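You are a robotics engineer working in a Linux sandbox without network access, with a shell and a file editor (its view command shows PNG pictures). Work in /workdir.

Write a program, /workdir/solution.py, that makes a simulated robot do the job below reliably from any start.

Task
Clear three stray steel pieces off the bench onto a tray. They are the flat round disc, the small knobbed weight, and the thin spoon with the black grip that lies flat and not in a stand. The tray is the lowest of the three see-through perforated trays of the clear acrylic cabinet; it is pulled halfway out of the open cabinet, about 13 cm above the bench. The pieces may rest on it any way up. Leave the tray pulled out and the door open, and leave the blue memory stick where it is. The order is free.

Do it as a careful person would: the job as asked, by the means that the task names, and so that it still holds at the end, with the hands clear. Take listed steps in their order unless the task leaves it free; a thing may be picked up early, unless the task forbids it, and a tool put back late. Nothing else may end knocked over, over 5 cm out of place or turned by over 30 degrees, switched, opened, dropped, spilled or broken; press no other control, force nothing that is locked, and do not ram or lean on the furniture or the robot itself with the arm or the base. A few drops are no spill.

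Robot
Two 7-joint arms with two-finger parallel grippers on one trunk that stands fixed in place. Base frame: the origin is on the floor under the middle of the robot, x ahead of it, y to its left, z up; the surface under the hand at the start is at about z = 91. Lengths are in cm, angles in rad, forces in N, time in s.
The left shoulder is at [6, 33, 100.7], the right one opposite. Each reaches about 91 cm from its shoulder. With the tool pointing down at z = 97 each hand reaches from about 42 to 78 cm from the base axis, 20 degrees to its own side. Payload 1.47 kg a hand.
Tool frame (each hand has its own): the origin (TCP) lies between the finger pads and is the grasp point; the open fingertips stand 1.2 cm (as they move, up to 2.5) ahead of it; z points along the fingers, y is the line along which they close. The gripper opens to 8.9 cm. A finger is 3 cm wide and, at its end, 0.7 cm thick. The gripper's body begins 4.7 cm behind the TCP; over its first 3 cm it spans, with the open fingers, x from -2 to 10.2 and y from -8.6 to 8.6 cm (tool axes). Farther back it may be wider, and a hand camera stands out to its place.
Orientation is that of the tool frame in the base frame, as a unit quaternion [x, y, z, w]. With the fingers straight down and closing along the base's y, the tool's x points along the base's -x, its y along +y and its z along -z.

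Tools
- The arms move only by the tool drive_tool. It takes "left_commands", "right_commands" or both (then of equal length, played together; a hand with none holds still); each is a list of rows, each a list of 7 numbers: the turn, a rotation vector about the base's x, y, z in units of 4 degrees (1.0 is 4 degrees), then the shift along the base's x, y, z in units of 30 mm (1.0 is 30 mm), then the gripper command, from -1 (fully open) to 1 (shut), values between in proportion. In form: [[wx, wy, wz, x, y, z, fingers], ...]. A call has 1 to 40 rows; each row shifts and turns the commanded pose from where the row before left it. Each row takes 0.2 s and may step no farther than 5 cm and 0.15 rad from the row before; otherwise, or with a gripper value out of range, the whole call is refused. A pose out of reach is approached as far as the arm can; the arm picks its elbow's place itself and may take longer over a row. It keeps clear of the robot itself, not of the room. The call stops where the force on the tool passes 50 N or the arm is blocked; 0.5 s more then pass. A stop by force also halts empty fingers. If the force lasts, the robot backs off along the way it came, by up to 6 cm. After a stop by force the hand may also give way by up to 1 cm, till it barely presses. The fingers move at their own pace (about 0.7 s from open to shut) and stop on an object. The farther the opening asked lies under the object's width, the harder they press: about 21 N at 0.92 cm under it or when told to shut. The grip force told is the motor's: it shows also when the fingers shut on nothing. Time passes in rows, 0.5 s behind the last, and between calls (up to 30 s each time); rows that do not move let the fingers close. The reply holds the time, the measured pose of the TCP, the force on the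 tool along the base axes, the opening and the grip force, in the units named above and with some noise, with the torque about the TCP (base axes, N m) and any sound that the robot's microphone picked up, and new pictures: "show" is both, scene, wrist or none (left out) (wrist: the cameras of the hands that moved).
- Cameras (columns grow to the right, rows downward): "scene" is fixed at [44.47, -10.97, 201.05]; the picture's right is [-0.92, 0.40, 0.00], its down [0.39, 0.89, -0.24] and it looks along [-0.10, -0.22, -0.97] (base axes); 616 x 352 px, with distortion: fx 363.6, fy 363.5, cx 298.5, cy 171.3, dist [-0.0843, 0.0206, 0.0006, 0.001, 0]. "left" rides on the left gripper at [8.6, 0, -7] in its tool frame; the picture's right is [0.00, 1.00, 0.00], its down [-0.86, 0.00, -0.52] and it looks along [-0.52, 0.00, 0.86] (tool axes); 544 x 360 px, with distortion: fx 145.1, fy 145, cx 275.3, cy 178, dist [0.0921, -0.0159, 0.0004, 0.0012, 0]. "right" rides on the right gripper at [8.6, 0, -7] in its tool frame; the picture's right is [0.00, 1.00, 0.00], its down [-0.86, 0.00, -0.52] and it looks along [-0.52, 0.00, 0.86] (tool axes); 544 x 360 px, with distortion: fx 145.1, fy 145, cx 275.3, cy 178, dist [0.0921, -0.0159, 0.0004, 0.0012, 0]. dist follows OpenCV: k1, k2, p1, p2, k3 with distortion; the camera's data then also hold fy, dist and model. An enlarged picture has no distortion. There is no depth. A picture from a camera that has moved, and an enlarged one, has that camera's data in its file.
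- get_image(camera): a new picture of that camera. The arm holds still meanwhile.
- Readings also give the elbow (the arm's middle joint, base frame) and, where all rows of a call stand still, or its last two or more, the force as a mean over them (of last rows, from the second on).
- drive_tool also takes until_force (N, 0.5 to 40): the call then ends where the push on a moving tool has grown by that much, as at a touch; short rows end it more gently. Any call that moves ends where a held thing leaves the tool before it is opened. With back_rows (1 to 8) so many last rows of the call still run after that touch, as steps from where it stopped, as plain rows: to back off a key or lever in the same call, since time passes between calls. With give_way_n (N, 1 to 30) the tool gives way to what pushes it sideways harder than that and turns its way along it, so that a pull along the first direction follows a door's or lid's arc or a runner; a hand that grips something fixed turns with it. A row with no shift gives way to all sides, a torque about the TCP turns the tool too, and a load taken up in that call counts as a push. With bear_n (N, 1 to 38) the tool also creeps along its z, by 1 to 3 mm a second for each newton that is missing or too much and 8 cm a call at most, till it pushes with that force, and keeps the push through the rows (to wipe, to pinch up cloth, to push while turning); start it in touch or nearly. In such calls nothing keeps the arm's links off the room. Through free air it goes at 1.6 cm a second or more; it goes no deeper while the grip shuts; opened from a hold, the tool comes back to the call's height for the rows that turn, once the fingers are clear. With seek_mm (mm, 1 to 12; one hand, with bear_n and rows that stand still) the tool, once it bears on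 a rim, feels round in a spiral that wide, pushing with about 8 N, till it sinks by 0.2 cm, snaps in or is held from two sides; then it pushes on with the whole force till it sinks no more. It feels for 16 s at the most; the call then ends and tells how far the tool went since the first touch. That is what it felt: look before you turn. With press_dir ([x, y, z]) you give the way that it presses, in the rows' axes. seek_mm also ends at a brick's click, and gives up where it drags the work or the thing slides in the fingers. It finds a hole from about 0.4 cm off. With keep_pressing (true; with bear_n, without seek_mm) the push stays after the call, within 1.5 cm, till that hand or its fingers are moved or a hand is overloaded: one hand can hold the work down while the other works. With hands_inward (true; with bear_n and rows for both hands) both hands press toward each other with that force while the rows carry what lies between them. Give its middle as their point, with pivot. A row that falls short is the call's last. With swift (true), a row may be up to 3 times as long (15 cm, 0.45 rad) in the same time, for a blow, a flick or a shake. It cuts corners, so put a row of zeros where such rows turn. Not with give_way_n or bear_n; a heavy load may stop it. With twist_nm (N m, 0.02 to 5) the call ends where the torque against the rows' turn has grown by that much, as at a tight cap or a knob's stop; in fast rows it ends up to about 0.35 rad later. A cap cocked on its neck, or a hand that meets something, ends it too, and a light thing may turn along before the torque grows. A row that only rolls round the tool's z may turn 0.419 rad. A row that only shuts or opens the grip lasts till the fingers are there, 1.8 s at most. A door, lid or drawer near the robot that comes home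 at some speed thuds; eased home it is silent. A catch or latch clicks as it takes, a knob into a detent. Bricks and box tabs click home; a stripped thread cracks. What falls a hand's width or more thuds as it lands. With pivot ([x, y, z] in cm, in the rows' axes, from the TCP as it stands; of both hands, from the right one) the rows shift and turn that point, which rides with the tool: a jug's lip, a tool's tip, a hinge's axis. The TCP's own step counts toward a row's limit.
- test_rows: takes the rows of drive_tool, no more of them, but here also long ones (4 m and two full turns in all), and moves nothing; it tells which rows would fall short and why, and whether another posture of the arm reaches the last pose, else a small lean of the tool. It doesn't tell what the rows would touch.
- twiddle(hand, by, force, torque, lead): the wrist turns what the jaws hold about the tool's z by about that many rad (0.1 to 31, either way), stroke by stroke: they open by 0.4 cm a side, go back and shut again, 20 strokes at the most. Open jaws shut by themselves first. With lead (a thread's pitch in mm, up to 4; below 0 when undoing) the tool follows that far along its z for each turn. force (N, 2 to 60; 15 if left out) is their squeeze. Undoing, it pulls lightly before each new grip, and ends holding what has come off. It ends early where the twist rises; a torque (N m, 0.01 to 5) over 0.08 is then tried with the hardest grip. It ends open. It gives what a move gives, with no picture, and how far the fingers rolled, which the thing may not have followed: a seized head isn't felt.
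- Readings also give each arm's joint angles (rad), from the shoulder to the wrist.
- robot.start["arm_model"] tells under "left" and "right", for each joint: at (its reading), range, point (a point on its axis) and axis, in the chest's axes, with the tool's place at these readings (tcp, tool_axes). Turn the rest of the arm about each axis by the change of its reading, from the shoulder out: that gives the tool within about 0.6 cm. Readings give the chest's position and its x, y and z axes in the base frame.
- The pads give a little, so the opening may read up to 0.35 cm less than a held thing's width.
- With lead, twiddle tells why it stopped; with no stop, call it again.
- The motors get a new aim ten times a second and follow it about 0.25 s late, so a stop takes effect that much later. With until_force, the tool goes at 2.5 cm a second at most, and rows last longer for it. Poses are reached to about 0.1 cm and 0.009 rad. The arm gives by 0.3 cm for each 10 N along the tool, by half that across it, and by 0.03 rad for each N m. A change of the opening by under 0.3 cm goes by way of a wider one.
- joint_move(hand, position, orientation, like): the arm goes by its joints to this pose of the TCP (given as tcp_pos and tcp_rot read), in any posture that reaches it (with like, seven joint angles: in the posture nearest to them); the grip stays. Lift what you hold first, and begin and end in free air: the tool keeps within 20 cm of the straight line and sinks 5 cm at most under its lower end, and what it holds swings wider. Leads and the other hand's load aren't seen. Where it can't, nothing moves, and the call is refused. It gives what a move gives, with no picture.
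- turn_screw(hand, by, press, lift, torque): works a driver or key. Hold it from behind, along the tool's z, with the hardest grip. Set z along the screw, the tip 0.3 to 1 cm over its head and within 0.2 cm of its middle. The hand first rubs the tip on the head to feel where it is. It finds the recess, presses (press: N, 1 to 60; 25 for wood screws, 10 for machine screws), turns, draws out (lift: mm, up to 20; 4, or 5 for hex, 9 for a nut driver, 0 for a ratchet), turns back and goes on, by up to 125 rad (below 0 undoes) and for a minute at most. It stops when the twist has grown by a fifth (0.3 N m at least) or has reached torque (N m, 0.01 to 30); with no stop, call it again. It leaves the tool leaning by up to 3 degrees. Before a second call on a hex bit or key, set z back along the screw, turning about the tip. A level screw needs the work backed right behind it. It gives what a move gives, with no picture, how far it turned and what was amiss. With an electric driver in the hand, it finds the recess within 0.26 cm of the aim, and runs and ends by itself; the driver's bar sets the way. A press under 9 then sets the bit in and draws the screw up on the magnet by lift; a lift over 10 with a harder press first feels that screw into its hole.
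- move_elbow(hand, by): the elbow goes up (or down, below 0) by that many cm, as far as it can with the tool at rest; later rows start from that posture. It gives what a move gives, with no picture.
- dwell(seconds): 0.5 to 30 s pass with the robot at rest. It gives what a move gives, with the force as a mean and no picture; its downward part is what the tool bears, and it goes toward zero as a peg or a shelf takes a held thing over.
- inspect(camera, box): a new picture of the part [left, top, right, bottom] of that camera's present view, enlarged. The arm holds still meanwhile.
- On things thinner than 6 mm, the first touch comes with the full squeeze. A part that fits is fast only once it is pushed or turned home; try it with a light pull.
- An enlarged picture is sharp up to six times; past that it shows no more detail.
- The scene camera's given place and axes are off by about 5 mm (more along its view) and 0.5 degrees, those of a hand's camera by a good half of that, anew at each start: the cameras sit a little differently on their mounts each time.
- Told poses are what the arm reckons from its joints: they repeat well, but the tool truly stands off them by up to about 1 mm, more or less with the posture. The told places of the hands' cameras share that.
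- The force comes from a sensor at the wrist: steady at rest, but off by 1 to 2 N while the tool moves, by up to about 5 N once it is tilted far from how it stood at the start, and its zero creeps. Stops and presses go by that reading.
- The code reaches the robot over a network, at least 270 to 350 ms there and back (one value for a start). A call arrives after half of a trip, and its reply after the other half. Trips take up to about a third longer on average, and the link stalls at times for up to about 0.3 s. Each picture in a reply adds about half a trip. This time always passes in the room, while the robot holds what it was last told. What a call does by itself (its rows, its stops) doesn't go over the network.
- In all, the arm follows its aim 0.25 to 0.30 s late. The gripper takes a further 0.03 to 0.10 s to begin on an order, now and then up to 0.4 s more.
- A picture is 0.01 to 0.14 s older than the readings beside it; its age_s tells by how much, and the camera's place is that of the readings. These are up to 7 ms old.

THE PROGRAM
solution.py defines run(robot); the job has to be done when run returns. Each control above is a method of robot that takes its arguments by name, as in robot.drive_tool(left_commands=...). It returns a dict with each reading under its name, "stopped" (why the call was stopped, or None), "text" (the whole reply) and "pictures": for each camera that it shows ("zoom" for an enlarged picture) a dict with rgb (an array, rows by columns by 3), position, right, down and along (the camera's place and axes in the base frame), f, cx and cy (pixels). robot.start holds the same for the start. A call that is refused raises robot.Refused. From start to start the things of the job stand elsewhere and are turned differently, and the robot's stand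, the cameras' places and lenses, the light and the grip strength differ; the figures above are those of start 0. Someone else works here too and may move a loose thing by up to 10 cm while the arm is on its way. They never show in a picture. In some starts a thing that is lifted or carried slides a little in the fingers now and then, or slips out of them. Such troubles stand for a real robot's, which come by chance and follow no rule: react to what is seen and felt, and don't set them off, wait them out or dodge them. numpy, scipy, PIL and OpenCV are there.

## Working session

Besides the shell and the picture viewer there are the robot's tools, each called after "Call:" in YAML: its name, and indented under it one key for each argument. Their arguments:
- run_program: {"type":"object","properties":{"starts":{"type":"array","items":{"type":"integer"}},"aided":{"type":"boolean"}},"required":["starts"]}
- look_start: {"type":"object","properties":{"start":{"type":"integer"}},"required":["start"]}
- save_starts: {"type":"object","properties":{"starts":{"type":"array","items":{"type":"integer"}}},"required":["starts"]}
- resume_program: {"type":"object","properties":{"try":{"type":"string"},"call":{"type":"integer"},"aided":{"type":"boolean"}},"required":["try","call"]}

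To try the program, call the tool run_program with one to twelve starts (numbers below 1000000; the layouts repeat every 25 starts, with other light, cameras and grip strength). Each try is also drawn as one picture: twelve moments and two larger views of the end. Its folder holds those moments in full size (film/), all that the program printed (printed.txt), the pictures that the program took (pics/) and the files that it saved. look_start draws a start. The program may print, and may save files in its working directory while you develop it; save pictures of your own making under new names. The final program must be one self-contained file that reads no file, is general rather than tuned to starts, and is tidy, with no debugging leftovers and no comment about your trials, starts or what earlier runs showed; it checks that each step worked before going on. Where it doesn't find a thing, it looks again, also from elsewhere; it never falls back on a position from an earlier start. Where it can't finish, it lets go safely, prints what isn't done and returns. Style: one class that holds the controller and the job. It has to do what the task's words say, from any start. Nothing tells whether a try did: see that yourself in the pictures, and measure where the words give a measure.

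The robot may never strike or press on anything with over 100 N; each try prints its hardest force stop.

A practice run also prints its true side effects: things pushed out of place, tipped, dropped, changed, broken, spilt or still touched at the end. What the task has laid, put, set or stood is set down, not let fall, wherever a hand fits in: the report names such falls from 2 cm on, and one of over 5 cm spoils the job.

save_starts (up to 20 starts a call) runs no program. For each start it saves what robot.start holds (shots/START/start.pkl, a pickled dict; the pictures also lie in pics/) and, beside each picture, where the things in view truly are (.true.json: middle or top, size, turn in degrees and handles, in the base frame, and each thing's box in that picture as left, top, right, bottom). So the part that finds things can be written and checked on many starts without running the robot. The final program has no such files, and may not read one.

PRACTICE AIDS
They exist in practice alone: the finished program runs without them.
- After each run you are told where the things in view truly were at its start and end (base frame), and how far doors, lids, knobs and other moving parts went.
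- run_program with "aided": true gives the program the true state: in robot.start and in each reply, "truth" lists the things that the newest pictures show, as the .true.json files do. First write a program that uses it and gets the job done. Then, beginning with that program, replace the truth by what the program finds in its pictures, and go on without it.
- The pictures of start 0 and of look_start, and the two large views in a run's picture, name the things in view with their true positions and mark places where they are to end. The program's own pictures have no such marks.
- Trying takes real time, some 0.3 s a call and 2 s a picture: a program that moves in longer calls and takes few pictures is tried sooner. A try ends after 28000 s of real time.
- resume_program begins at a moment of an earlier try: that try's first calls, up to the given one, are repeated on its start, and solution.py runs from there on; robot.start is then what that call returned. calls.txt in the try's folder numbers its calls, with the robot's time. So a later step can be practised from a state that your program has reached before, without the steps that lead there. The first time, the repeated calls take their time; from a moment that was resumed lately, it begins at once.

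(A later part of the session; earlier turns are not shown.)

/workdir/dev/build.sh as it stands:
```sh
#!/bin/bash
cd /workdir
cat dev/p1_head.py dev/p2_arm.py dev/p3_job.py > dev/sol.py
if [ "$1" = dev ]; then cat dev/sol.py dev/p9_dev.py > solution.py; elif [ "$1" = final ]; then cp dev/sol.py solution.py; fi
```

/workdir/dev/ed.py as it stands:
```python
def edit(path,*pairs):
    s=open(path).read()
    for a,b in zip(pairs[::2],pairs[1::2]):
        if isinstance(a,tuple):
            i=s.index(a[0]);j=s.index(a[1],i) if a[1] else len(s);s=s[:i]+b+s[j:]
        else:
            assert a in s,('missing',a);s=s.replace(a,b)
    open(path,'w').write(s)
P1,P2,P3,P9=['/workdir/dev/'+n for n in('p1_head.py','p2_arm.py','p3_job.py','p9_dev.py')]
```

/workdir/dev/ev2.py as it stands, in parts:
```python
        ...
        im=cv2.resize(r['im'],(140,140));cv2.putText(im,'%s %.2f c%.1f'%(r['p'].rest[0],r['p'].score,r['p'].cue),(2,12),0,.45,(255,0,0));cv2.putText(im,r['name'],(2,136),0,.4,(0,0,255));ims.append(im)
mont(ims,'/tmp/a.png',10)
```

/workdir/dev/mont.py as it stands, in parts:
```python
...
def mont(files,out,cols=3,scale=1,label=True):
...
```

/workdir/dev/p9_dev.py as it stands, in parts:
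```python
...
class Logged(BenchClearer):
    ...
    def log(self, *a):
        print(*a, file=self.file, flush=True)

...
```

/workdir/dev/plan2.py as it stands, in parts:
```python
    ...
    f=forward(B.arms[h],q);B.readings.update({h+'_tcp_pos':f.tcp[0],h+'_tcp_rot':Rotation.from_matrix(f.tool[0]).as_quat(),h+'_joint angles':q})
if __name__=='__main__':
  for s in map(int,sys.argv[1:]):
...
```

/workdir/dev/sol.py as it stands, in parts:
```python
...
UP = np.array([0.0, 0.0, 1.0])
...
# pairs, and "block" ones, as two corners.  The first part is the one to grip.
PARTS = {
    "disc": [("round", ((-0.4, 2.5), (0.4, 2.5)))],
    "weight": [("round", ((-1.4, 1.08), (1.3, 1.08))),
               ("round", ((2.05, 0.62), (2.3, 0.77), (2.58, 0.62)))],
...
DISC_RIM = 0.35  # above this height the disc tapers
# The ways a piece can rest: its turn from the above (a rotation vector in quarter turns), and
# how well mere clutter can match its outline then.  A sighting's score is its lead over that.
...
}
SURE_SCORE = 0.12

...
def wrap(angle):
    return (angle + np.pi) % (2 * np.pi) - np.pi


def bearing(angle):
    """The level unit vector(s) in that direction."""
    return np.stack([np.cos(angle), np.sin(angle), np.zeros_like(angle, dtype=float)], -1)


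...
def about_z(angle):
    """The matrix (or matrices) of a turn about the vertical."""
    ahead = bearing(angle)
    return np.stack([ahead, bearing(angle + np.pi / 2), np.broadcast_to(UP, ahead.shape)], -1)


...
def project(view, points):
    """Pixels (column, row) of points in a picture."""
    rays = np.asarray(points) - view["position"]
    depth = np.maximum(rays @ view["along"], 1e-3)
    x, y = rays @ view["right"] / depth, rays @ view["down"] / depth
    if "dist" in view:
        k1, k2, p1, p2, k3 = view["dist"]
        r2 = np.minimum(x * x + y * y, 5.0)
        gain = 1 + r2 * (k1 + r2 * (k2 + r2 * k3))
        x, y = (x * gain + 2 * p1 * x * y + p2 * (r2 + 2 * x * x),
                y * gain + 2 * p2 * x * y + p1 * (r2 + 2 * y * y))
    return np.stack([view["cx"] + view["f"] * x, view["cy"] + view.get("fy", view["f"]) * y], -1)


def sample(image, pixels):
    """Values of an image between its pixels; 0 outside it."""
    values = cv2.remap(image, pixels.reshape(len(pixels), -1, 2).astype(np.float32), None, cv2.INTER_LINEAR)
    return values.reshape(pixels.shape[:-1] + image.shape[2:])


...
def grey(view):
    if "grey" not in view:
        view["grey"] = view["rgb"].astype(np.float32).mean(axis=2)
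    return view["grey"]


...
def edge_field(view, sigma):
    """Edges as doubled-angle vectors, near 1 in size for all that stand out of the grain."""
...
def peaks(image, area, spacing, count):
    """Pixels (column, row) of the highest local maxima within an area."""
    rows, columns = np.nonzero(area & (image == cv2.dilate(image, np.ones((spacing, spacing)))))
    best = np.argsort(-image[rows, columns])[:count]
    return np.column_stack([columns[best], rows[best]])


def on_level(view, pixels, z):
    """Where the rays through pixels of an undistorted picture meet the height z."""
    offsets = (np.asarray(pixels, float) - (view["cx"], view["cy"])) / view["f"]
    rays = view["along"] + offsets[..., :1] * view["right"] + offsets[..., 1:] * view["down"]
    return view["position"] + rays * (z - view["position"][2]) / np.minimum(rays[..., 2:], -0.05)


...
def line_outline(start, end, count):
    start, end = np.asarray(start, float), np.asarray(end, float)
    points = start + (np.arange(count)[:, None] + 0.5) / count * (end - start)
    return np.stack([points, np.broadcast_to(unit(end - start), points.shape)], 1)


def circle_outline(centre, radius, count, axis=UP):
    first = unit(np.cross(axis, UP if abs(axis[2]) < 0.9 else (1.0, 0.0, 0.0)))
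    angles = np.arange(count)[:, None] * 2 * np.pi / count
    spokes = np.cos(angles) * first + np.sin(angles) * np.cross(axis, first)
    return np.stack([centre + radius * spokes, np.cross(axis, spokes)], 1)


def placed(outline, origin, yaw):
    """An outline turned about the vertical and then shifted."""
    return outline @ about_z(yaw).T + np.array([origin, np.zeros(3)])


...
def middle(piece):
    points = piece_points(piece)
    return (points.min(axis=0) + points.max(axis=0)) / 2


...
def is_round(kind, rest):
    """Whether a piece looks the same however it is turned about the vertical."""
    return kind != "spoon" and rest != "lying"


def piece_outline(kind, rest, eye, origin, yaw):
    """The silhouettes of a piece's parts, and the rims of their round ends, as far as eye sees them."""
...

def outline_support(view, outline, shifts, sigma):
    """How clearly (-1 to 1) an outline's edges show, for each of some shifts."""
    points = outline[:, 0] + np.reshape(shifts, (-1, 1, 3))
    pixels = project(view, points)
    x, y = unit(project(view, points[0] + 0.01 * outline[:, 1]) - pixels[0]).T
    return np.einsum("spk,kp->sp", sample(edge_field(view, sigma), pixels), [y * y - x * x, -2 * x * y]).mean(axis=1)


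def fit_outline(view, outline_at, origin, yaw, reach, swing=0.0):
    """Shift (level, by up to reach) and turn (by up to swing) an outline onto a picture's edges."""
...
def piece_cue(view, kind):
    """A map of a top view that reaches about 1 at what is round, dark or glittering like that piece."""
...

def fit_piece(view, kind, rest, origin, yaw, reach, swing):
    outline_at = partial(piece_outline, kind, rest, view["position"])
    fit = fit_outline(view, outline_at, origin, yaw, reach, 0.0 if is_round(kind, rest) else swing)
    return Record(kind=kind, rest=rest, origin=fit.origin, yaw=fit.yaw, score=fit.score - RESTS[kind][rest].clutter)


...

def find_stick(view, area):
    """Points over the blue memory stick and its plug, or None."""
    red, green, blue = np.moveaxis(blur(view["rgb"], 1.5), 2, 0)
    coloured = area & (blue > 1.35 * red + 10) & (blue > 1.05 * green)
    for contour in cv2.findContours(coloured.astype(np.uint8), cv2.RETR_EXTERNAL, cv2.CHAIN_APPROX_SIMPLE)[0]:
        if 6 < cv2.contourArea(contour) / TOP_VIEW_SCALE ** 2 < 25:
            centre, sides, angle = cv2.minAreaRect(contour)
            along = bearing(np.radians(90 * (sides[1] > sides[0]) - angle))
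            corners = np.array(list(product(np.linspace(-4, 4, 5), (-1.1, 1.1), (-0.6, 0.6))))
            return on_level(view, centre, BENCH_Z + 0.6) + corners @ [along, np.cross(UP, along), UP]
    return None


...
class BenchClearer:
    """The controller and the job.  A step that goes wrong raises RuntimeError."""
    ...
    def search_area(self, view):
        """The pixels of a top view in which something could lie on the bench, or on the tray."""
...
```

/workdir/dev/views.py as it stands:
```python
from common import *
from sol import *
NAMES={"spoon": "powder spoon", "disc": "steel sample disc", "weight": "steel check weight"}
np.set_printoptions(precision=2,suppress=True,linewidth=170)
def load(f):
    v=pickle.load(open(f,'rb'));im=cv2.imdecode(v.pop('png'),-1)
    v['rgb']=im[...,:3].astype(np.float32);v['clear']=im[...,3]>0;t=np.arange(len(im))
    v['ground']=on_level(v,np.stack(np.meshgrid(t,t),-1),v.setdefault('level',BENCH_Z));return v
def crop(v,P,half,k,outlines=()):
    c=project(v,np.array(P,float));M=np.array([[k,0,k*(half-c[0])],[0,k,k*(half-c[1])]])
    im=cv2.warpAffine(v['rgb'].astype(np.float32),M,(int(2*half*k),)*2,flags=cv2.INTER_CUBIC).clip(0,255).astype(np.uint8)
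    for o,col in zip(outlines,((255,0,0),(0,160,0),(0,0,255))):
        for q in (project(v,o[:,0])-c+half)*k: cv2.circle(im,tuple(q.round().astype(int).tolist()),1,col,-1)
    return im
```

```bash
cd /workdir/dev && export OMP_NUM_THREADS=1 OPENBLAS_NUM_THREADS=1 && cat > ly.py <<'E'
from views import *
def lying_views():
    out=[]
    for f in sorted(glob.glob('runs/014_*/view*.pkl'))+['runs/013_start19/view%02da.pkl'%n for n in (5,6,7,8,9,10,27)]:
        v=pickle.load(open(f,'rb'))
        t=v['truth'].get(NAMES['weight'])
        if t and t['tilt']>80 and abs(t['centre'][2]-1.1-v['level'])<0.3:
            v=load(f); c=project(v,t['centre']).astype(int)
            if (c>10).all() and (c<len(v['clear'])-10).all() and v['clear'][c[1],c[0]]:
                v['name']=f[14:-4].replace('/view',':'); v['yaw']=np.radians(t['yaw']-90)
                if 'start15' in f or ('start9' in f): v['yaw']+=np.pi
                v['origin']=np.r_[t['centre'][:2],v['level']]-0.6*bearing(v['yaw']); v['centre']=np.array(t['centre'])
                out.append(v)
    return out
if __name__=='__main__':
    ims=[]
    for v in lying_views()[:-7]:
        im=crop(v,v['centre'],38,3,[piece_outline('weight','lying',v['position'],v['origin'],v['yaw'])[::2]])
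        cv2.putText(im,'%s %s'%(v['name'],v['camera']),(3,15),0,0.5,(255,0,0))
        ims.append(im)
    mont(ims,'/tmp/a.png',7)
E
python ly.py
```

```text
(no output)
```

View /tmp/a.png

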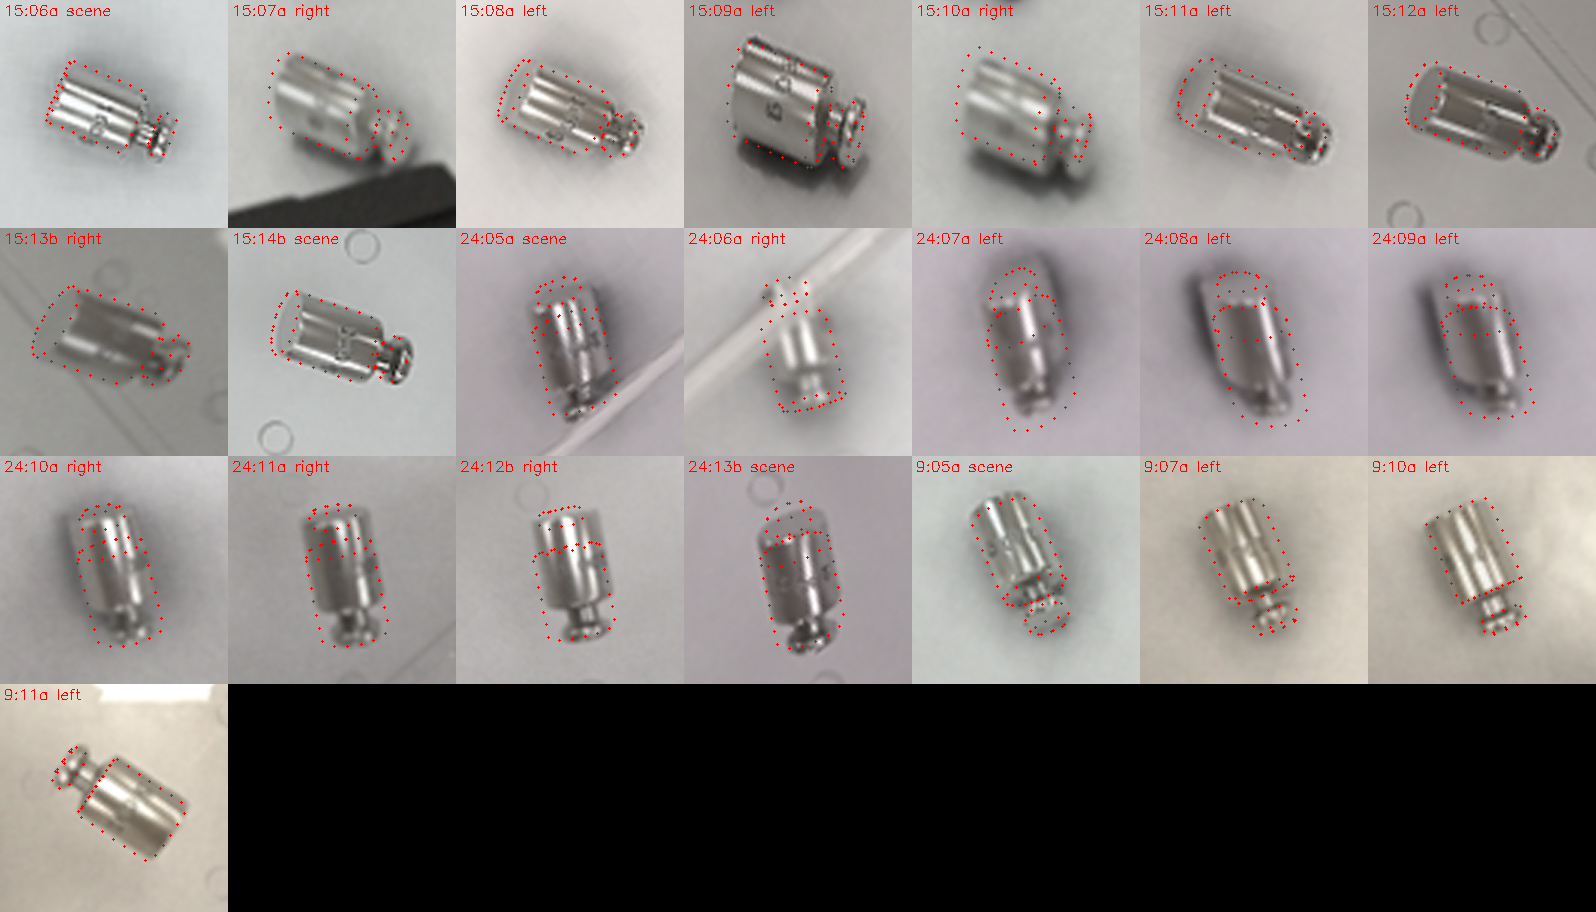

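```bash
cd /workdir/dev && export OMP_NUM_THREADS=1 OPENBLAS_NUM_THREADS=1 && sed -i "s/if 'start15' in f or ('start9' in f)/if '014' in f/" ly.py && cat > ly2.py <<'E'
from ly import *
import sol
old=sol.piece_outline
def make(nl=5,np_=6,na=10,wid=0.8,arcw=0.95,knob=16,neck=True):
    def lying(eye, origin, yaw):
        axis=bearing(yaw); centre=origin+1.08*UP
        side=np.cross(UP,axis); sight=eye-centre
        mid=np.arctan2(sight@side,sight[2])/2
        def spoke(a): return np.outer(np.cos(a),UP)+np.outer(np.sin(a),side)
        parts=[line_outline(centre+1.08*s-1.2*axis,centre+1.08*s+1.1*axis,np_) for s in spoke(mid+np.linspace(-wid,wid,nl))]
        s=spoke(mid+np.linspace(-arcw,arcw,na))
        parts+=[np.stack([centre+z*axis+1.08*s,np.cross(axis,s)],1) for z in (-1.38,1.28)]
        if neck: parts+=[line_outline(centre+.4*s+1.5*axis,centre+.4*s+1.95*axis,2) for s in spoke(2*mid+np.linspace(-1.2,1.2,3))]
        o=old('weight','lying',eye,origin,yaw)
        if knob: parts.append(o[(o[:,0]-centre)@axis>1.7][::knob])
        return np.concatenate(parts)
    return lambda kind,rest,*a: lying(*a) if rest=='lying' else old(kind,rest,*a)
if __name__=='__main__':
  V=lying_views()
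  for name,fn in dict(old=old,a=make(knob=1),b=make(knob=2),c=make(knob=2,neck=False),d=make(knob=0,neck=False),e=make(knob=2,nl=4,np_=5,wid=.6,arcw=.8)).items():
    sol.piece_outline=fn
    R=[]
    for v in V:
        o=np.r_[v['centre'][:2],v['level']]
        fits=[fit_piece(v,'weight','lying',o,y,1.2,np.pi/4) for y in np.arange(4)*np.pi/2]
        fits.sort(key=lambda f:-f.score); f=fits[0]
        R.append((f.score+.45,np.linalg.norm(f.origin-v['origin']),abs(np.degrees(wrap(f.yaw-v['yaw']))),f.score-max([g.score for g in fits if abs(wrap(g.yaw-f.yaw))>.5])))
    R=np.array(R)
    print(name,'score',np.percentile(R[:,0],(0,10,25,50,75)),'bad',[(V[i]['name'],int(R[i,2])) for i in np.nonzero((R[:,2]>15)|(R[:,1]>.8))[0]],'err',np.median(R[:,1:],0))
E
python ly2.py
```

```text
old score [0.32 0.35 0.42 0.45 0.49] bad [('15:06a', 89), ('15:08a', 96), ('15:11a', 100), ('24:05a', 22), ('24:06a', 82), ('24:10a', 91), ('9:05a', 91), ('9:07a', 77), ('9:10a', 93), ('19:05a', 95), ('19:06a', 82), ('19:10a', 90)] err [0.33 1.97 0.07]
a score [0.25 0.31 0.39 0.44 0.46] bad [('24:05a', 17)] err [0.26 2.04 0.1 ]
b score [0.27 0.35 0.41 0.46 0.49] bad [('24:05a', 16)] err [0.26 1.68 0.09]
c score [0.27 0.4  0.45 0.48 0.52] bad [('15:08a', 176), ('24:05a', 16), ('24:06a', 152), ('19:06a', 179)] err [0.25 2.41 0.06]
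d score [0.32 0.47 0.51 0.55 0.58] bad [('15:06a', 177), ('15:07a', 179), ('15:11a', 178), ('15:12a', 177), ('15:13b', 179), ('15:14b', 177), ('24:05a', 175), ('24:06a', 177), ('24:09a', 177), ('9:07a', 177), ('19:07a', 176), ('19:09a', 177), ('19:10a', 178), ('19:27a', 179)] err [0.23 5.65 0.  ]
e score [0.28 0.31 0.37 0.4  0.44] bad [('15:14b', 179), ('24:05a', 19)] err [0.21 2.41 0.08]
```

```bash
cd /workdir/dev && export OMP_NUM_THREADS=1 OPENBLAS_NUM_THREADS=1 && cat > cand.py <<'E'
# dataset of weight candidates (cropped views)
from views import *
import multiprocessing as mp
def job_for(v):
    j=BenchClearer.__new__(BenchClearer); j.tray=v['tray']; j.pieces={}; j.stick=None
    return j
def one(f):
    v=load(f); out=[]
    if v['tray'] is None or NAMES['weight'] not in v['truth']: return out
    j=job_for(v); T=v['truth']; w=T[NAMES['weight']]
    area=j.search_area(v); cue=piece_cue(v,'weight')
    for c,r in peaks(cue,area&(cue>0.4),25,12):
        p=on_level(v,(c,r),v['level']+1.4)
        d=dict(f=v['f'],position=v['position'],right=v['right'],down=v['down'],along=v['along'],level=v['level'],camera=v['camera'],cuts=v['cuts'])
        r0,c0=max(r-80,0),max(c-80,0); sl=np.s_[r0:r+80,c0:c+80]
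        d.update(cx=v['cx']-c0,cy=v['cy']-r0,rgb=v['rgb'][sl].astype(np.uint8),cue=cue[r,c],pix=(c-c0,r-r0),name=f[5:-4].replace('/view',':').replace('_start','_'),tray=v['tray'])
        for s in (0.8,1.2,2.4): d['edges',s]=edge_field(v,s)[sl].astype(np.float16)
        d['truth']={k:T[k] for k in (*NAMES.values(),'blue memory stick') if k in T}
        out.append(d)
    return out
if __name__=='__main__':
    F=[f for f in sorted(glob.glob('runs/01[234]_*/view*.pkl')) if int(f[-7:-5])<=16]
    with mp.Pool(2) as P: C=sum(P.map(one,F,4),[])
    pickle.dump(C,open('/tmp/cand.pkl','wb')); print(len(F),len(C))
E
time python cand.py
```

```text
444 2757
real	1m8.788s
user	1m52.190s
sys	0m13.470s
```

```bash
cd /workdir/dev && export OMP_NUM_THREADS=1 OPENBLAS_NUM_THREADS=1 && cat > cand2.py <<'E'
from ly2 import *
import multiprocessing as mp
def cands():
    C=pickle.load(open('/tmp/cand.pkl','rb'))
    for d in C:
        w=d['truth'][NAMES['weight']]; c=np.array(w['centre'])
        dist=lambda P: np.linalg.norm(project(d,P)-d['pix'],axis=-1).min()/10
        ends=c+np.outer(np.linspace(-2,2,5),UP if w['tilt']<45 else bearing(np.radians(w['yaw']+90)))
        d['label']='clutter'
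        for k,r in (('blue memory stick',4.5),(NAMES['disc'],3.5),(NAMES['spoon'],8)):
            if k in d['truth'] and dist(d['truth'][k]['centre'])<r: d['label']=k.split()[-1]
        if dist(ends)<1.6:
            d['label']='level' if abs(c[2]-1.5-d['level'])>1 else 'upright' if w['tilt']<45 else 'lying'
        d['c']=c
    return C
def prep(d):
    d=dict(d)
    for s in (0.8,1.2,2.4): d['edges',s]=d['edges',s].astype(np.float32)
    return d
def fits(d):
    d=prep(d); out=[]
    for rest,h in (('upright',2.6),('lying',1.4)):
        o=on_level(d,d['pix'],d['level']+h)-h*UP
        F=[fit_piece(d,'weight',rest,o-(0.8*bearing(y) if rest=='lying' else 0),y,1.2,np.pi/4) for y in ([0.] if rest=='upright' else np.arange(4)*np.pi/2)]
        out.append(max(F,key=lambda f:f.score))
    return out
if __name__=='__main__':
    sol.piece_outline=make(knob=2)
    C=cands()
    with mp.Pool(2) as P: R=P.map(fits,C,20)
    pickle.dump(R,open('/tmp/fits.pkl','wb'))
E
time python cand2.py && python - <<'E'
from cand2 import *
C=cands();R=pickle.load(open('/tmp/fits.pkl','rb'))
L=np.array([d['label'] for d in C]);cue=np.array([d['cue'] for d in C]);S=np.array([[r[0].score+.28,r[1].score+.45] for r in R])
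for l in set(L):
    for lo in (0.4,0.8):
        m=(L==l)&(cue>lo);print(l,lo,m.sum(),'cue',np.percentile(cue[m],(5,50,95)),'up',np.percentile(S[m,0],(5,50,90,99,100)),'ly',np.percentile(S[m,1],(5,50,90,99,100)))
E
```

```text
Still running in the background as job /tmp/bash_jobs.1000/5554726839eb (pid 5164).
```

```bash
cat /tmp/bash_jobs.1000/5554726839eb/stdout /tmp/bash_jobs.1000/5554726839eb/stderr
```

```text
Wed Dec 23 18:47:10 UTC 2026
stick 0.4 301 cue [0.44 1.21 2.12] up [0.14 0.36 0.43 0.46 0.48] ly [0.19 0.25 0.32 0.4  0.44]
stick 0.8 171 cue [0.97 1.66 2.21] up [0.15 0.37 0.43 0.45 0.45] ly [0.2  0.28 0.34 0.39 0.44]
spoon 0.4 1010 cue [0.52 1.13 1.97] up [0.08 0.28 0.4  0.47 0.51] ly [0.15 0.33 0.4  0.45 0.51]
spoon 0.8 807 cue [0.86 1.23 2.04] up [0.1  0.3  0.41 0.47 0.51] ly [0.16 0.34 0.41 0.45 0.51]
disc 0.4 19 cue [0.43 0.52 1.32] up [0.15 0.24 0.39 0.41 0.41] ly [0.19 0.26 0.33 0.43 0.43]
disc 0.8 2 cue [1.32 1.36 1.4 ] up [0.17 0.19 0.21 0.21 0.21] ly [0.29 0.3  0.3  0.31 0.31]
clutter 0.4 1125 cue [0.41 0.6  1.57] up [0.04 0.19 0.3  0.5  0.57] ly [0.16 0.25 0.35 0.49 0.57]
clutter 0.8 340 cue [0.83 1.23 1.98] up [0.03 0.18 0.28 0.34 0.38] ly [0.17 0.26 0.35 0.43 0.51]
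lying 0.4 57 cue [0.49 1.08 2.04] up [0.12 0.22 0.3  0.37 0.37] ly [0.31 0.43 0.49 0.57 0.59]
lying 0.8 38 cue [0.86 1.49 2.15] up [0.12 0.23 0.29 0.37 0.37] ly [0.33 0.45 0.52 0.57 0.59]
level 0.4 86 cue [0.67 1.36 1.92] up [0.12 0.41 0.51 0.56 0.57] ly [0.17 0.24 0.33 0.4  0.45]
level 0.8 78 cue [0.92 1.39 1.92] up [0.15 0.41 0.51 0.56 0.57] ly [0.17 0.23 0.33 0.4  0.45]
upright 0.4 159 cue [0.84 1.67 2.08] up [0.26 0.54 0.66 0.74 0.77] ly [0.16 0.2  0.25 0.42 0.44]
upright 0.8 153 cue [1.01 1.68 2.09] up [0.29 0.54 0.66 0.75 0.77] ly [0.17 0.2  0.25 0.36 0.44]

real	12m18.954s
user	24m6.460s
sys	0m2.804s
```

```bash
cd /workdir/dev && export OMP_NUM_THREADS=1 OPENBLAS_NUM_THREADS=1 && python - <<'E'
from cand2 import *
sol.piece_outline=po=make(knob=2)
C=cands();R=pickle.load(open('/tmp/fits.pkl','rb'))
L=np.array([d['label'] for d in C]);cue=np.array([d['cue'] for d in C]);S=np.array([[r[0].score+.28,r[1].score+.45] for r in R])
ims=[]
def show(i,k):
    d=C[i];f=R[i][k];o=po('weight',f.rest,d['position'],f.origin,f.yaw)
    im=crop(d,f.origin+1.5*UP,45,2,[o[::2]]);t=d['tray'];xy=(f.origin-t.origin)@about_z(t.yaw)
    cv2.putText(im,'%s %s'%(d['name'][1:],d['camera'][0]),(2,12),0,0.4,(0,90,255));cv2.putText(im,'s%.2f c%.1f (%d,%d)'%(S[i,k],cue[i],*xy[:2]),(2,175),0,0.42,(0,90,255));ims.append(im)
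for k,n in ((1,24),(0,16)):
    for i in [i for i in np.argsort(-S[:,k]) if L[i]=='clutter'][:n*2:2]: show(i,k)
mont(ims,'/tmp/a.png',8)
E
```

```text
(no output)
```

View /tmp/a.png

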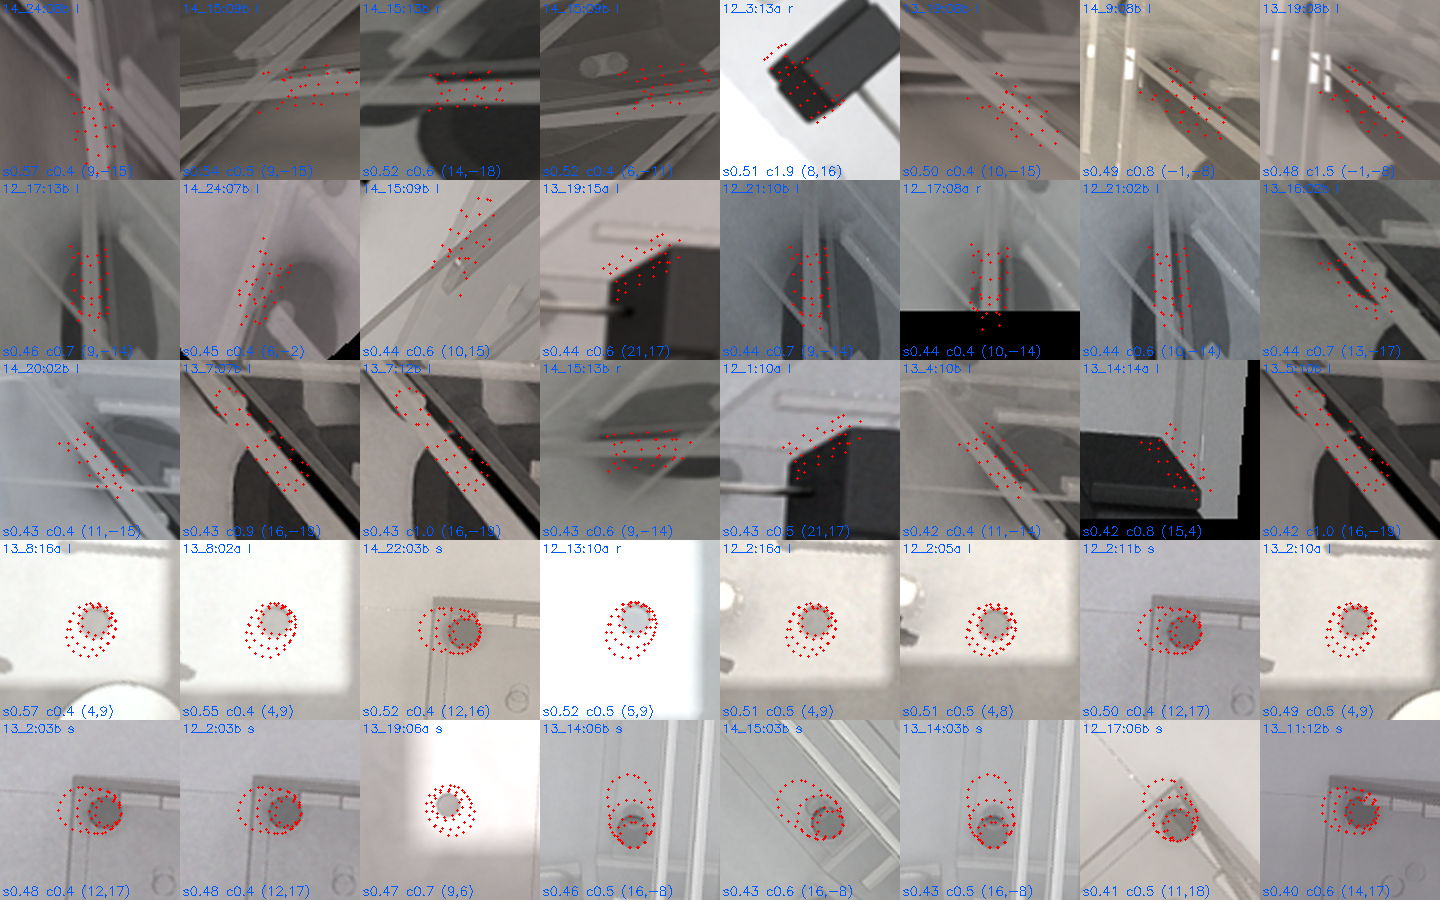

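```bash
cd /workdir/dev && export OMP_NUM_THREADS=1 OPENBLAS_NUM_THREADS=1 && cat > cand3.py <<'E'
from cand2 import *
sol.piece_outline=po=make(knob=2)
C=cands();R=pickle.load(open('/tmp/fits.pkl','rb'))
L=np.array([d['label'] for d in C]);cue=np.array([d['cue'] for d in C])
X=[]
for d,r in zip(C,R):
    d=prep(d);f=r[1];o=po('weight','lying',d['position'],f.origin,f.yaw);z=np.zeros(3)
    s=lambda q,sh=z:outline_support(d,q,sh,0.8)[0] if len(q) else 0
    ax=bearing(f.yaw);g=np.log(grey(d)+15);val=sample(g,project(d,o[None,:30,0]))
    ring=sample(g,project(d,circle_outline(f.origin+UP+.6*ax,3.8,24)[None,:,0]))
    X.append((s(o[:30]),s(o[30:40]),s(o[40:50]),s(o[50:56]),s(o[56:]),s(o[:30],-3*ax),val.std(),val.max()-np.median(ring),val.mean()-np.median(ring),ring.std(),np.linalg.norm((f.origin+.6*ax-d['c'])[:2])))
X=np.array(X);np.save('/tmp/X.npy',X)
pos=(L=='lying')&(X[:,-1]<1);neg=np.isin(L,('clutter','stick'))&(cue>0.5)
tot=np.array([r[1].score+.45 for r in R]);hard=neg&(tot>.33)
print(pos.sum(),(L=='lying').sum(),neg.sum(),hard.sum())
for k,n in enumerate('stripe foot shoulder neck knob beyond std max mean ring'.split()): print(n,np.percentile(X[pos,k],(0,10,50,90)),np.percentile(X[hard,k],(10,50,90,100)))
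def rep(n,s): print(n,np.percentile(s[pos],(0,10,25,50)),np.percentile(s[neg],(90,99,99.7,100)),np.percentile(s[L=='spoon'],(90,99,100)))
rep('tot',tot)
rep('eq',X[:,[0,1,2,4]].mean(1))
rep('eq3',X[:,[0,1,2]].mean(1))
rep('bal',X[:,:5]@[.4,.25,.2,.05,.1])
rep('bal2',X[:,:5]@[.4,.3,.3,0,0])
rep('bey',X[:,:6]@[.35,.17,.13,.05,.1,-.2])
E
python cand3.py
```

```text
40 57 1007 151
stripe [0.38 0.45 0.76 0.92] [0.37 0.64 0.85 0.94]
foot [-0.16 -0.12  0.11  0.44] [-0.33 -0.02  0.57  1.01]
shoulder [-0.53 -0.21  0.13  0.4 ] [-0.29  0.03  0.54  1.01]
neck [-0.36  0.04  0.26  0.7 ] [-0.11  0.67  0.95  1.05]
knob [0.02 0.08 0.31 0.44] [0.02 0.21 0.55 0.73]
beyond [-0.39 -0.2  -0.09 -0.01] [-0.1   0.21  0.54  0.81]
std [0.07 0.09 0.14 0.23] [0.06 0.23 0.57 2.23]
max [-0.23 -0.15  0.01  0.2 ] [-0.29  0.05  0.42  1.16]
mean [-0.45 -0.4  -0.32 -0.22] [-0.54 -0.29 -0.01  0.69]
ring [0.01 0.02 0.05 0.22] [0.09 0.24 1.17 2.48]
tot [0.27 0.34 0.4  0.45] [0.35 0.46 0.52 0.54] [0.4  0.45 0.51]
eq [0.17 0.21 0.27 0.32] [0.3  0.5  0.59 0.62] [0.51 0.56 0.62]
eq3 [0.13 0.24 0.28 0.35] [0.31 0.54 0.61 0.65] [0.53 0.61 0.64]
bal [0.25 0.3  0.36 0.41] [0.32 0.43 0.48 0.53] [0.45 0.51 0.54]
bal2 [0.15 0.27 0.33 0.4 ] [0.32 0.51 0.57 0.6 ] [0.52 0.59 0.62]
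bey [0.22 0.29 0.33 0.37] [0.25 0.35 0.36 0.43] [0.39 0.43 0.46]
```

```bash
cd /workdir/dev && export OMP_NUM_THREADS=1 OPENBLAS_NUM_THREADS=1 && cat > cand4.py <<'E'
from cand2 import *
import time
C=cands();R=pickle.load(open('/tmp/fits.pkl','rb'))
L=np.array([d['label'] for d in C]);cue=np.array([d['cue'] for d in C]);tot=np.array([r[1].score+.45 for r in R])
P=[d for d in C if d['label']=='lying']
for d in P:
    w=d['truth'][NAMES['weight']];d['yaw']=np.radians(w['yaw']+(90 if d['name'].startswith('014') else -90));d['o']=np.r_[d['c'][:2],d['level']]-.6*bearing(d['yaw'])
N=[C[i] for i in np.nonzero(np.isin(L,('clutter','stick'))&(cue>0.7)&(tot>.3))[0]]
def mk(stripes=(5,5),wid=.8,beyond=((-1.9,-2.5,-3.1),(3.2,3.8)),nb=3,ends=5,knob=10,neck=0):
    def lying(kind,rest,eye,origin,yaw):
        _,y,z=(eye-origin)@about_z(yaw); mid=np.arctan2(y,z)/2
        def band(r,xs,angles,cross):
            x,a=np.array(list(product(xs,angles))).T
            return np.stack([np.column_stack([x,r*np.sin(a),1.08+r*np.cos(a)]),np.column_stack([0*x,np.cos(a),-np.sin(a)]) if cross else np.tile((1.,0,0),(len(x),1))],1)
        parts=[band(1.08,np.linspace(-1.15,1.05,stripes[1]),mid+np.linspace(-wid,wid,stripes[0]),0)]
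        if nb: parts.append(band(1.08,sum(beyond,()),mid+np.linspace(-wid,wid,nb)*.8,1))
        if ends: parts.append(band(1.08,(-1.45,1.35),mid+np.linspace(-wid,wid,ends),1))
        if knob: parts.append(band(.7,(2.05,2.58),2*mid+np.linspace(-1,1,knob//2),1))
        if neck: parts.append(band(.4,(1.6,1.8),2*mid+np.linspace(-1.2,1.2,neck),0))
        return placed(np.concatenate(parts),origin,yaw)
    return lying
VAR=dict(a=mk(),nb0=mk(nb=0),neck=mk(neck=3),e9=mk(ends=9),k16=mk(knob=16),nb5=mk(nb=5),w6=mk(wid=.6),w10=mk(wid=1.0,stripes=(7,4)))
def fit(a):
    n,d=a;sol.piece_outline=VAR[n];d=prep(d);o=on_level(d,d['pix'],d['level']+1.4)-1.4*UP
    return max((fit_piece(d,'weight','lying',o-1.5*bearing(y),y,1.2,np.pi/6) for y in np.arange(6)*np.pi/3),key=lambda f:f.score)
if __name__=='__main__':
  print([(round(float(((on_level(d,d['pix'],d['level']+1.4)-d['o'])@bearing(d['yaw']))),1),round(float(d['cue']),1)) for d in P])
  with mp.Pool(2) as pool:
    for n in VAR:
        t=time.time();F=pool.map(fit,[(n,d) for d in P+N],8);best={}
        for d,f in zip(P,F):
            if d['cue']>.7 and f.score>best.get(d['name'],(-9,))[0]-.45: best[d['name']]=(f.score+.45,np.linalg.norm(f.origin-d['o']),abs(np.degrees(wrap(f.yaw-d['yaw']))))
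        B=np.array(list(best.values()));s=np.array([f.score+.45 for f in F[len(P):]])
        print(n,len(B),len(s),'pos',np.percentile(B[:,0],(0,10,25,50)),'neg',np.percentile(s,(50,90,97,100)),'auc %.3f'%(B[:,:1]>s).mean(),'bad',B[(B[:,2]>15)|(B[:,1]>.9),2].round(),'%.0fs'%(time.time()-t),flush=True)
E
python cand4.py
```

```text
[(2.6, 1.6), (-0.6, 0.5), (2.0, 1.7), (-1.1, 0.6), (1.8, 1.6), (-1.4, 0.6), (2.2, 1.1), (-2.3, 0.7), (0.9, 0.4), (2.2, 1.3), (-2.1, 0.5), (1.8, 1.7), (-1.4, 0.5), (2.3, 1.3), (-2.0, 0.4), (2.2, 1.7), (-0.8, 0.7), (1.7, 2.0), (1.2, 0.8), (2.3, 1.5), (-1.0, 0.8), (1.9, 1.6), (-1.6, 0.7), (1.8, 1.2), (2.4, 2.1), (-0.9, 0.8), (2.3, 1.9), (-0.8, 0.9), (2.1, 1.0), (-0.9, 0.6), (2.2, 2.3), (-0.9, 0.6), (2.3, 1.7), (-0.7, 1.0), (1.7, 1.3), (-1.0, 0.5), (2.0, 1.3), (2.1, 1.1), (-0.8, 0.7), (2.1, 1.2), (-0.8, 0.6), (2.0, 1.5), (-1.0, 1.0), (2.1, 1.8), (-1.0, 1.0), (2.1, 1.8), (-1.1, 0.7), (2.4, 2.2), (-0.5, 0.9), (1.3, 1.7), (1.4, 1.9), (-1.4, 0.6), (3.1, 1.3), (1.7, 0.9), (1.6, 2.0), (1.8, 2.0), (-1.3, 0.7)]
a 31 174 pos [0.26 0.34 0.38 0.43] neg [0.32 0.39 0.41 0.44] auc 0.890 bad [174. 160. 180. 178.] 43s
nb0 31 174 pos [0.32 0.44 0.47 0.54] neg [0.39 0.48 0.5  0.55] auc 0.895 bad [178. 158. 179. 179.] 39s
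neck 31 174 pos [0.25 0.32 0.36 0.4 ] neg [0.28 0.36 0.4  0.44] auc 0.900 bad [  6. 178.] 67s
e9 31 174 pos [0.24 0.31 0.36 0.41] neg [0.31 0.36 0.38 0.44] auc 0.878 bad [ 94. 101. 176.  17. 155. 180. 179.] 63s
k16 31 174 pos [0.23 0.31 0.38 0.42] neg [0.34 0.42 0.45 0.48] auc 0.802 bad [ 93. 102. 174.  18. 155. 179. 179.] 65s
nb5 31 174 pos [0.24 0.29 0.34 0.38] neg [0.3  0.38 0.42 0.46] auc 0.809 bad [176. 161. 179. 178.] 68s
w6 31 174 pos [0.29 0.32 0.38 0.41] neg [0.31 0.38 0.41 0.45] auc 0.887 bad [178. 179. 178.] 56s
w10 31 174 pos [0.22 0.32 0.38 0.41] neg [0.32 0.38 0.41 0.44] auc 0.858 bad [172. 173.  18.  91. 179.   3.] 60s
```

```bash
cd /workdir/dev && export OMP_NUM_THREADS=1 OPENBLAS_NUM_THREADS=1 && cat > cand5.py <<'E'
from cand4 import *
VAR=dict(n3=mk(nb=0,neck=3),n3k6=mk(nb=0,neck=3,knob=6),n3e0=mk(nb=0,neck=3,ends=0),b=make(knob=2))
def fit(a):
    n,d=a;sol.piece_outline=VAR[n];d=prep(d);o=on_level(d,d['pix'],d['level']+1.4)-1.4*UP
    f=max((fit_piece(d,'weight','lying',o-2*bearing(y),y,.8,np.pi/8) for y in np.arange(8)*np.pi/4),key=lambda f:f.score)
    ax=bearing(f.yaw);o=VAR[n]('weight','lying',d['position'],f.origin,f.yaw)[:25]
    ring=np.concatenate([circle_outline(f.origin+UP+.6*ax,r,32)[:,0] for r in (3.2,3.8)])
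    mag=np.linalg.norm(sample(d['edges',.8],project(d,ring[None])),axis=-1).mean()
    return f,mag,*outline_support(d,o,[-3*ax,4.2*ax],.8)
if __name__=='__main__':
  with mp.Pool(2) as pool:
    for n in VAR:
        t=time.time();F=pool.map(fit,[(n,d) for d in P+N],8);best={}
        for d,(f,*x) in zip(P,F):
            if d['cue']>.7 and f.score>best.get(d['name'],(-9,))[0]-.45: best[d['name']]=(f.score+.45,*x,d['cue'],np.linalg.norm(f.origin-d['o']),abs(np.degrees(wrap(f.yaw-d['yaw']))))
        B=np.array(list(best.values()));S=np.array([(f.score+.45,*x,d['cue']) for (f,*x),d in zip(F[len(P):],N)])
        print(n,'bad',B[(B[:,-1]>15)|(B[:,-2]>.9),-1].round(),np.median(B[:,-2:],0),'%.0fs'%(time.time()-t),flush=True)
        for nm,g in dict(plain=lambda A:A[:,0],ring=lambda A:A[:,0]-.4*A[:,1],ring7=lambda A:A[:,0]-.7*A[:,1],bey=lambda A:A[:,0]-.3*A[:,2:4].max(1).clip(0)).items():
            p,s=g(B),g(S)[S[:,4]>.8];print('   ',nm,'pos',np.percentile(p,(0,10,25,50)),'neg',np.percentile(s,(50,90,97,100)),'auc %.3f'%(p[:,None]>s).mean())
E
python cand5.py
```

```text
n3 bad [180.] [0.32 1.55] 26s
    plain pos [0.29 0.39 0.44 0.5 ] neg [0.35 0.44 0.48 0.51] auc 0.900
    ring pos [0.24 0.36 0.38 0.44] neg [0.21 0.3  0.34 0.39] auc 0.982
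    ring7 pos [0.19 0.31 0.34 0.4 ] neg [0.12 0.23 0.27 0.38] auc 0.986
    bey pos [0.29 0.39 0.42 0.49] neg [0.28 0.39 0.42 0.44] auc 0.963
n3k6 bad [ 25. 178.] [0.3  2.17] 25s
    plain pos [0.33 0.41 0.45 0.52] neg [0.38 0.48 0.52 0.56] auc 0.878
    ring pos [0.27 0.36 0.41 0.46] neg [0.24 0.33 0.36 0.42] auc 0.982
    ring7 pos [0.22 0.33 0.37 0.41] neg [0.14 0.24 0.31 0.41] auc 0.987
    bey pos [0.33 0.41 0.44 0.51] neg [0.3  0.41 0.44 0.47] auc 0.967
n3e0 bad [  3. 100.   7. 178.   0. 178. 180.] [0.4 2. ] 23s
    plain pos [0.4  0.5  0.54 0.58] neg [0.51 0.64 0.69 0.8 ] auc 0.723
    ring pos [0.33 0.46 0.49 0.53] neg [0.34 0.49 0.54 0.63] auc 0.914
    ring7 pos [0.28 0.42 0.45 0.48] neg [0.26 0.39 0.45 0.61] auc 0.960
    bey pos [0.32 0.5  0.53 0.58] neg [0.39 0.53 0.66 0.69] auc 0.888
b bad [177.] [0.28 1.53] 70s
    plain pos [0.27 0.35 0.41 0.46] neg [0.32 0.4  0.43 0.51] auc 0.910
    ring pos [0.21 0.33 0.36 0.4 ] neg [0.21 0.29 0.31 0.41] auc 0.977
    ring7 pos [0.17 0.3  0.32 0.35] neg [0.1  0.25 0.28 0.34] auc 0.985
    bey pos [0.27 0.35 0.41 0.45] neg [0.28 0.36 0.38 0.49] auc 0.959
```

```bash
cd /workdir/dev && export OMP_NUM_THREADS=1 OPENBLAS_NUM_THREADS=1
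python - <<'E'
from ed import *
edit(P1,
('# The ways a piece can rest','SURE_SCORE'),
'''# The ways a piece can rest: its turn from the above (a rotation vector in quarter turns), the spot on it
# that catches the eye, and how well mere clutter can match its outline.  A sighting's score is its lead over that.
RESTS = {
    "disc": {"flat": Record(turn=(0, 0, 0), spot=(0, 0, 0.7), clutter=0.4)},
    "weight": {"upright": Record(turn=(0, 0, 0), spot=(0, 0, 2.6), clutter=0.24),
               "lying": Record(turn=(0, 1, 0), spot=(2, 0, 1.4), clutter=0.25)},
    "spoon": {"flat": Record(turn=(0, 0, 0), spot=(0, 0, 1.8), clutter=0.5),
              "on edge": Record(turn=(1, 0, 0), spot=(0, 0, 2.1), clutter=0.55)},
}
''',
'''def outline_support(''',
'''def lying_weight_outline(eye, origin, yaw):
    """A lying weight's flanks mirror the bench and vanish; its back mirrors the room, in stripes from end to end."""
    _, aside, above = (eye - origin) @ about_z(yaw)
    facing = np.arctan2(aside, above) + np.linspace(-1.1, 1.1, 5)
    back = facing[2] / 2 + np.linspace(-0.8, 0.8, 5)
    bands = ((np.linspace(-1.15, 1.05, 5), WEIGHT_RADIUS, back, 0), ((-1.45, 1.35), WEIGHT_RADIUS, back, 1),
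             ((1.6, 1.8), 0.4, facing[::2], 0), ((2.05, 2.58), 0.7, facing, 1))
    x, radius, angle, crosswise = np.array([(x, radius, angle, crosswise) for places, radius, angles, crosswise in bands
                                            for x, angle in product(places, angles)]).T
    points = np.column_stack([x, radius * np.sin(angle), WEIGHT_RADIUS + radius * np.cos(angle)])
    directions = np.column_stack([1 - crosswise, crosswise * np.cos(angle), -crosswise * np.sin(angle)])
    return placed(np.stack([points, directions], 1), origin, yaw)


def outline_support(''',
'''PARTS = {''','''WEIGHT_RADIUS = 1.08
PARTS = {''',
'((-1.4, 1.08), (1.3, 1.08))','((-1.4, WEIGHT_RADIUS), (1.3, WEIGHT_RADIUS))',
('def fit_piece(','def find_stick'),
'''def fit_piece(view, kind, rest, pixel):
    """The best match of a piece that rests that way and catches the eye at that pixel."""
    model, eye = RESTS[kind][rest], view["position"]
    outline_at = partial(lying_weight_outline, eye) if rest == "lying" else partial(piece_outline, kind, rest, eye)
    spot = on_level(view, pixel, view["level"] + model.spot[2])
    yaws, swing = ([0.0], 0.0) if is_round(kind, rest) else (np.arange(6) * np.pi / 3, np.pi / 6)
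    fits = [fit_outline(view, outline_at, spot - about_z(yaw) @ model.spot, yaw, 1.2, swing) for yaw in yaws]
    fit = max(fits, key=lambda fit: fit.score)
    piece = Record(kind=kind, rest=rest, origin=fit.origin, yaw=fit.yaw, score=fit.score - model.clutter)
    if kind == "weight":  # so small that corners of other things match it, but those have edges round them
        around = np.stack([circle_outline(middle(piece), radius, 32)[:, 0] for radius in (3.2, 3.8)])
        piece.score -= 0.5 * np.linalg.norm(sample(edge_field(view, 0.8), project(view, around)), axis=-1).mean()
    return piece


def find_pieces(view, kind, area):
    """The likeliest places of a piece within an area of a top view."""
    if kind not in view:
        view[kind] = piece_cue(view, kind), {}
    cue, fits = view[kind]
    pixels = [tuple(pixel) for pixel in peaks(cue, area & (cue > 0.8), 25, 5)]
    for pixel in set(pixels) - set(fits):
        fits[pixel] = max((fit_piece(view, kind, rest, pixel) for rest in RESTS[kind]), key=lambda fit: fit.score)
    return [fits[pixel] for pixel in pixels if fits[pixel].score > 0]


''')
E
./build.sh && cat > cand6.py <<'E'
from views import *
import multiprocessing as mp
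src=open('dev/cand2.py').read();exec(src[src.index('def cands'):src.index('def fits')])
C=[d for d in cands() if d['cue']>.8 and d['label'] not in('spoon',)]
def fit(d):
    d=prep(d);return [fit_piece(d,'weight',r,d['pix']) for r in RESTS['weight']]
if __name__=='__main__':
    with mp.Pool(2) as P: R=P.map(fit,C,10)
    pickle.dump(R,open('/tmp/fits6.pkl','wb'))
    L=np.array([d['label'] for d in C]);S=np.array([[f.score for f in r] for r in R])
    for l in set(L):
        m=L==l;print(l,m.sum(),'up',np.percentile(S[m,0],(5,10,25,50,90,97,100)),'ly',np.percentile(S[m,1],(5,10,25,50,90,97,100)),'up wins',(S[m,0]>S[m,1]).sum())
E
time python cand6.py
```

```text
upright 153 up [-0.02  0.07  0.16  0.24  0.37  0.44  0.47] ly [-0.18 -0.17 -0.14 -0.11 -0.06 -0.03  0.07] up wins 151
disc 2 up [-0.27 -0.27 -0.26 -0.25 -0.22 -0.22 -0.22] ly [-0.09 -0.09 -0.08 -0.08 -0.07 -0.07 -0.07] up wins 0
stick 171 up [-0.17 -0.14 -0.02  0.04  0.12  0.14  0.15] ly [-0.13 -0.12 -0.11 -0.08 -0.    0.05  0.2 ] up wins 130
lying 38 up [-0.18 -0.17 -0.13 -0.09  0.    0.03  0.03] ly [0.01 0.04 0.1  0.14 0.22 0.25 0.38] up wins 2
clutter 340 up [-0.32 -0.29 -0.26 -0.22 -0.11 -0.05  0.04] ly [-0.17 -0.15 -0.12 -0.07  0.01  0.03  0.14] up wins 30
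level 78 up [-0.17 -0.15 -0.08  0.08  0.23  0.27  0.3 ] ly [-0.15 -0.13 -0.11 -0.09 -0.02  0.06  0.21] up wins 59
real	3m9.657s
user	5m54.633s
sys	0m3.472s
```

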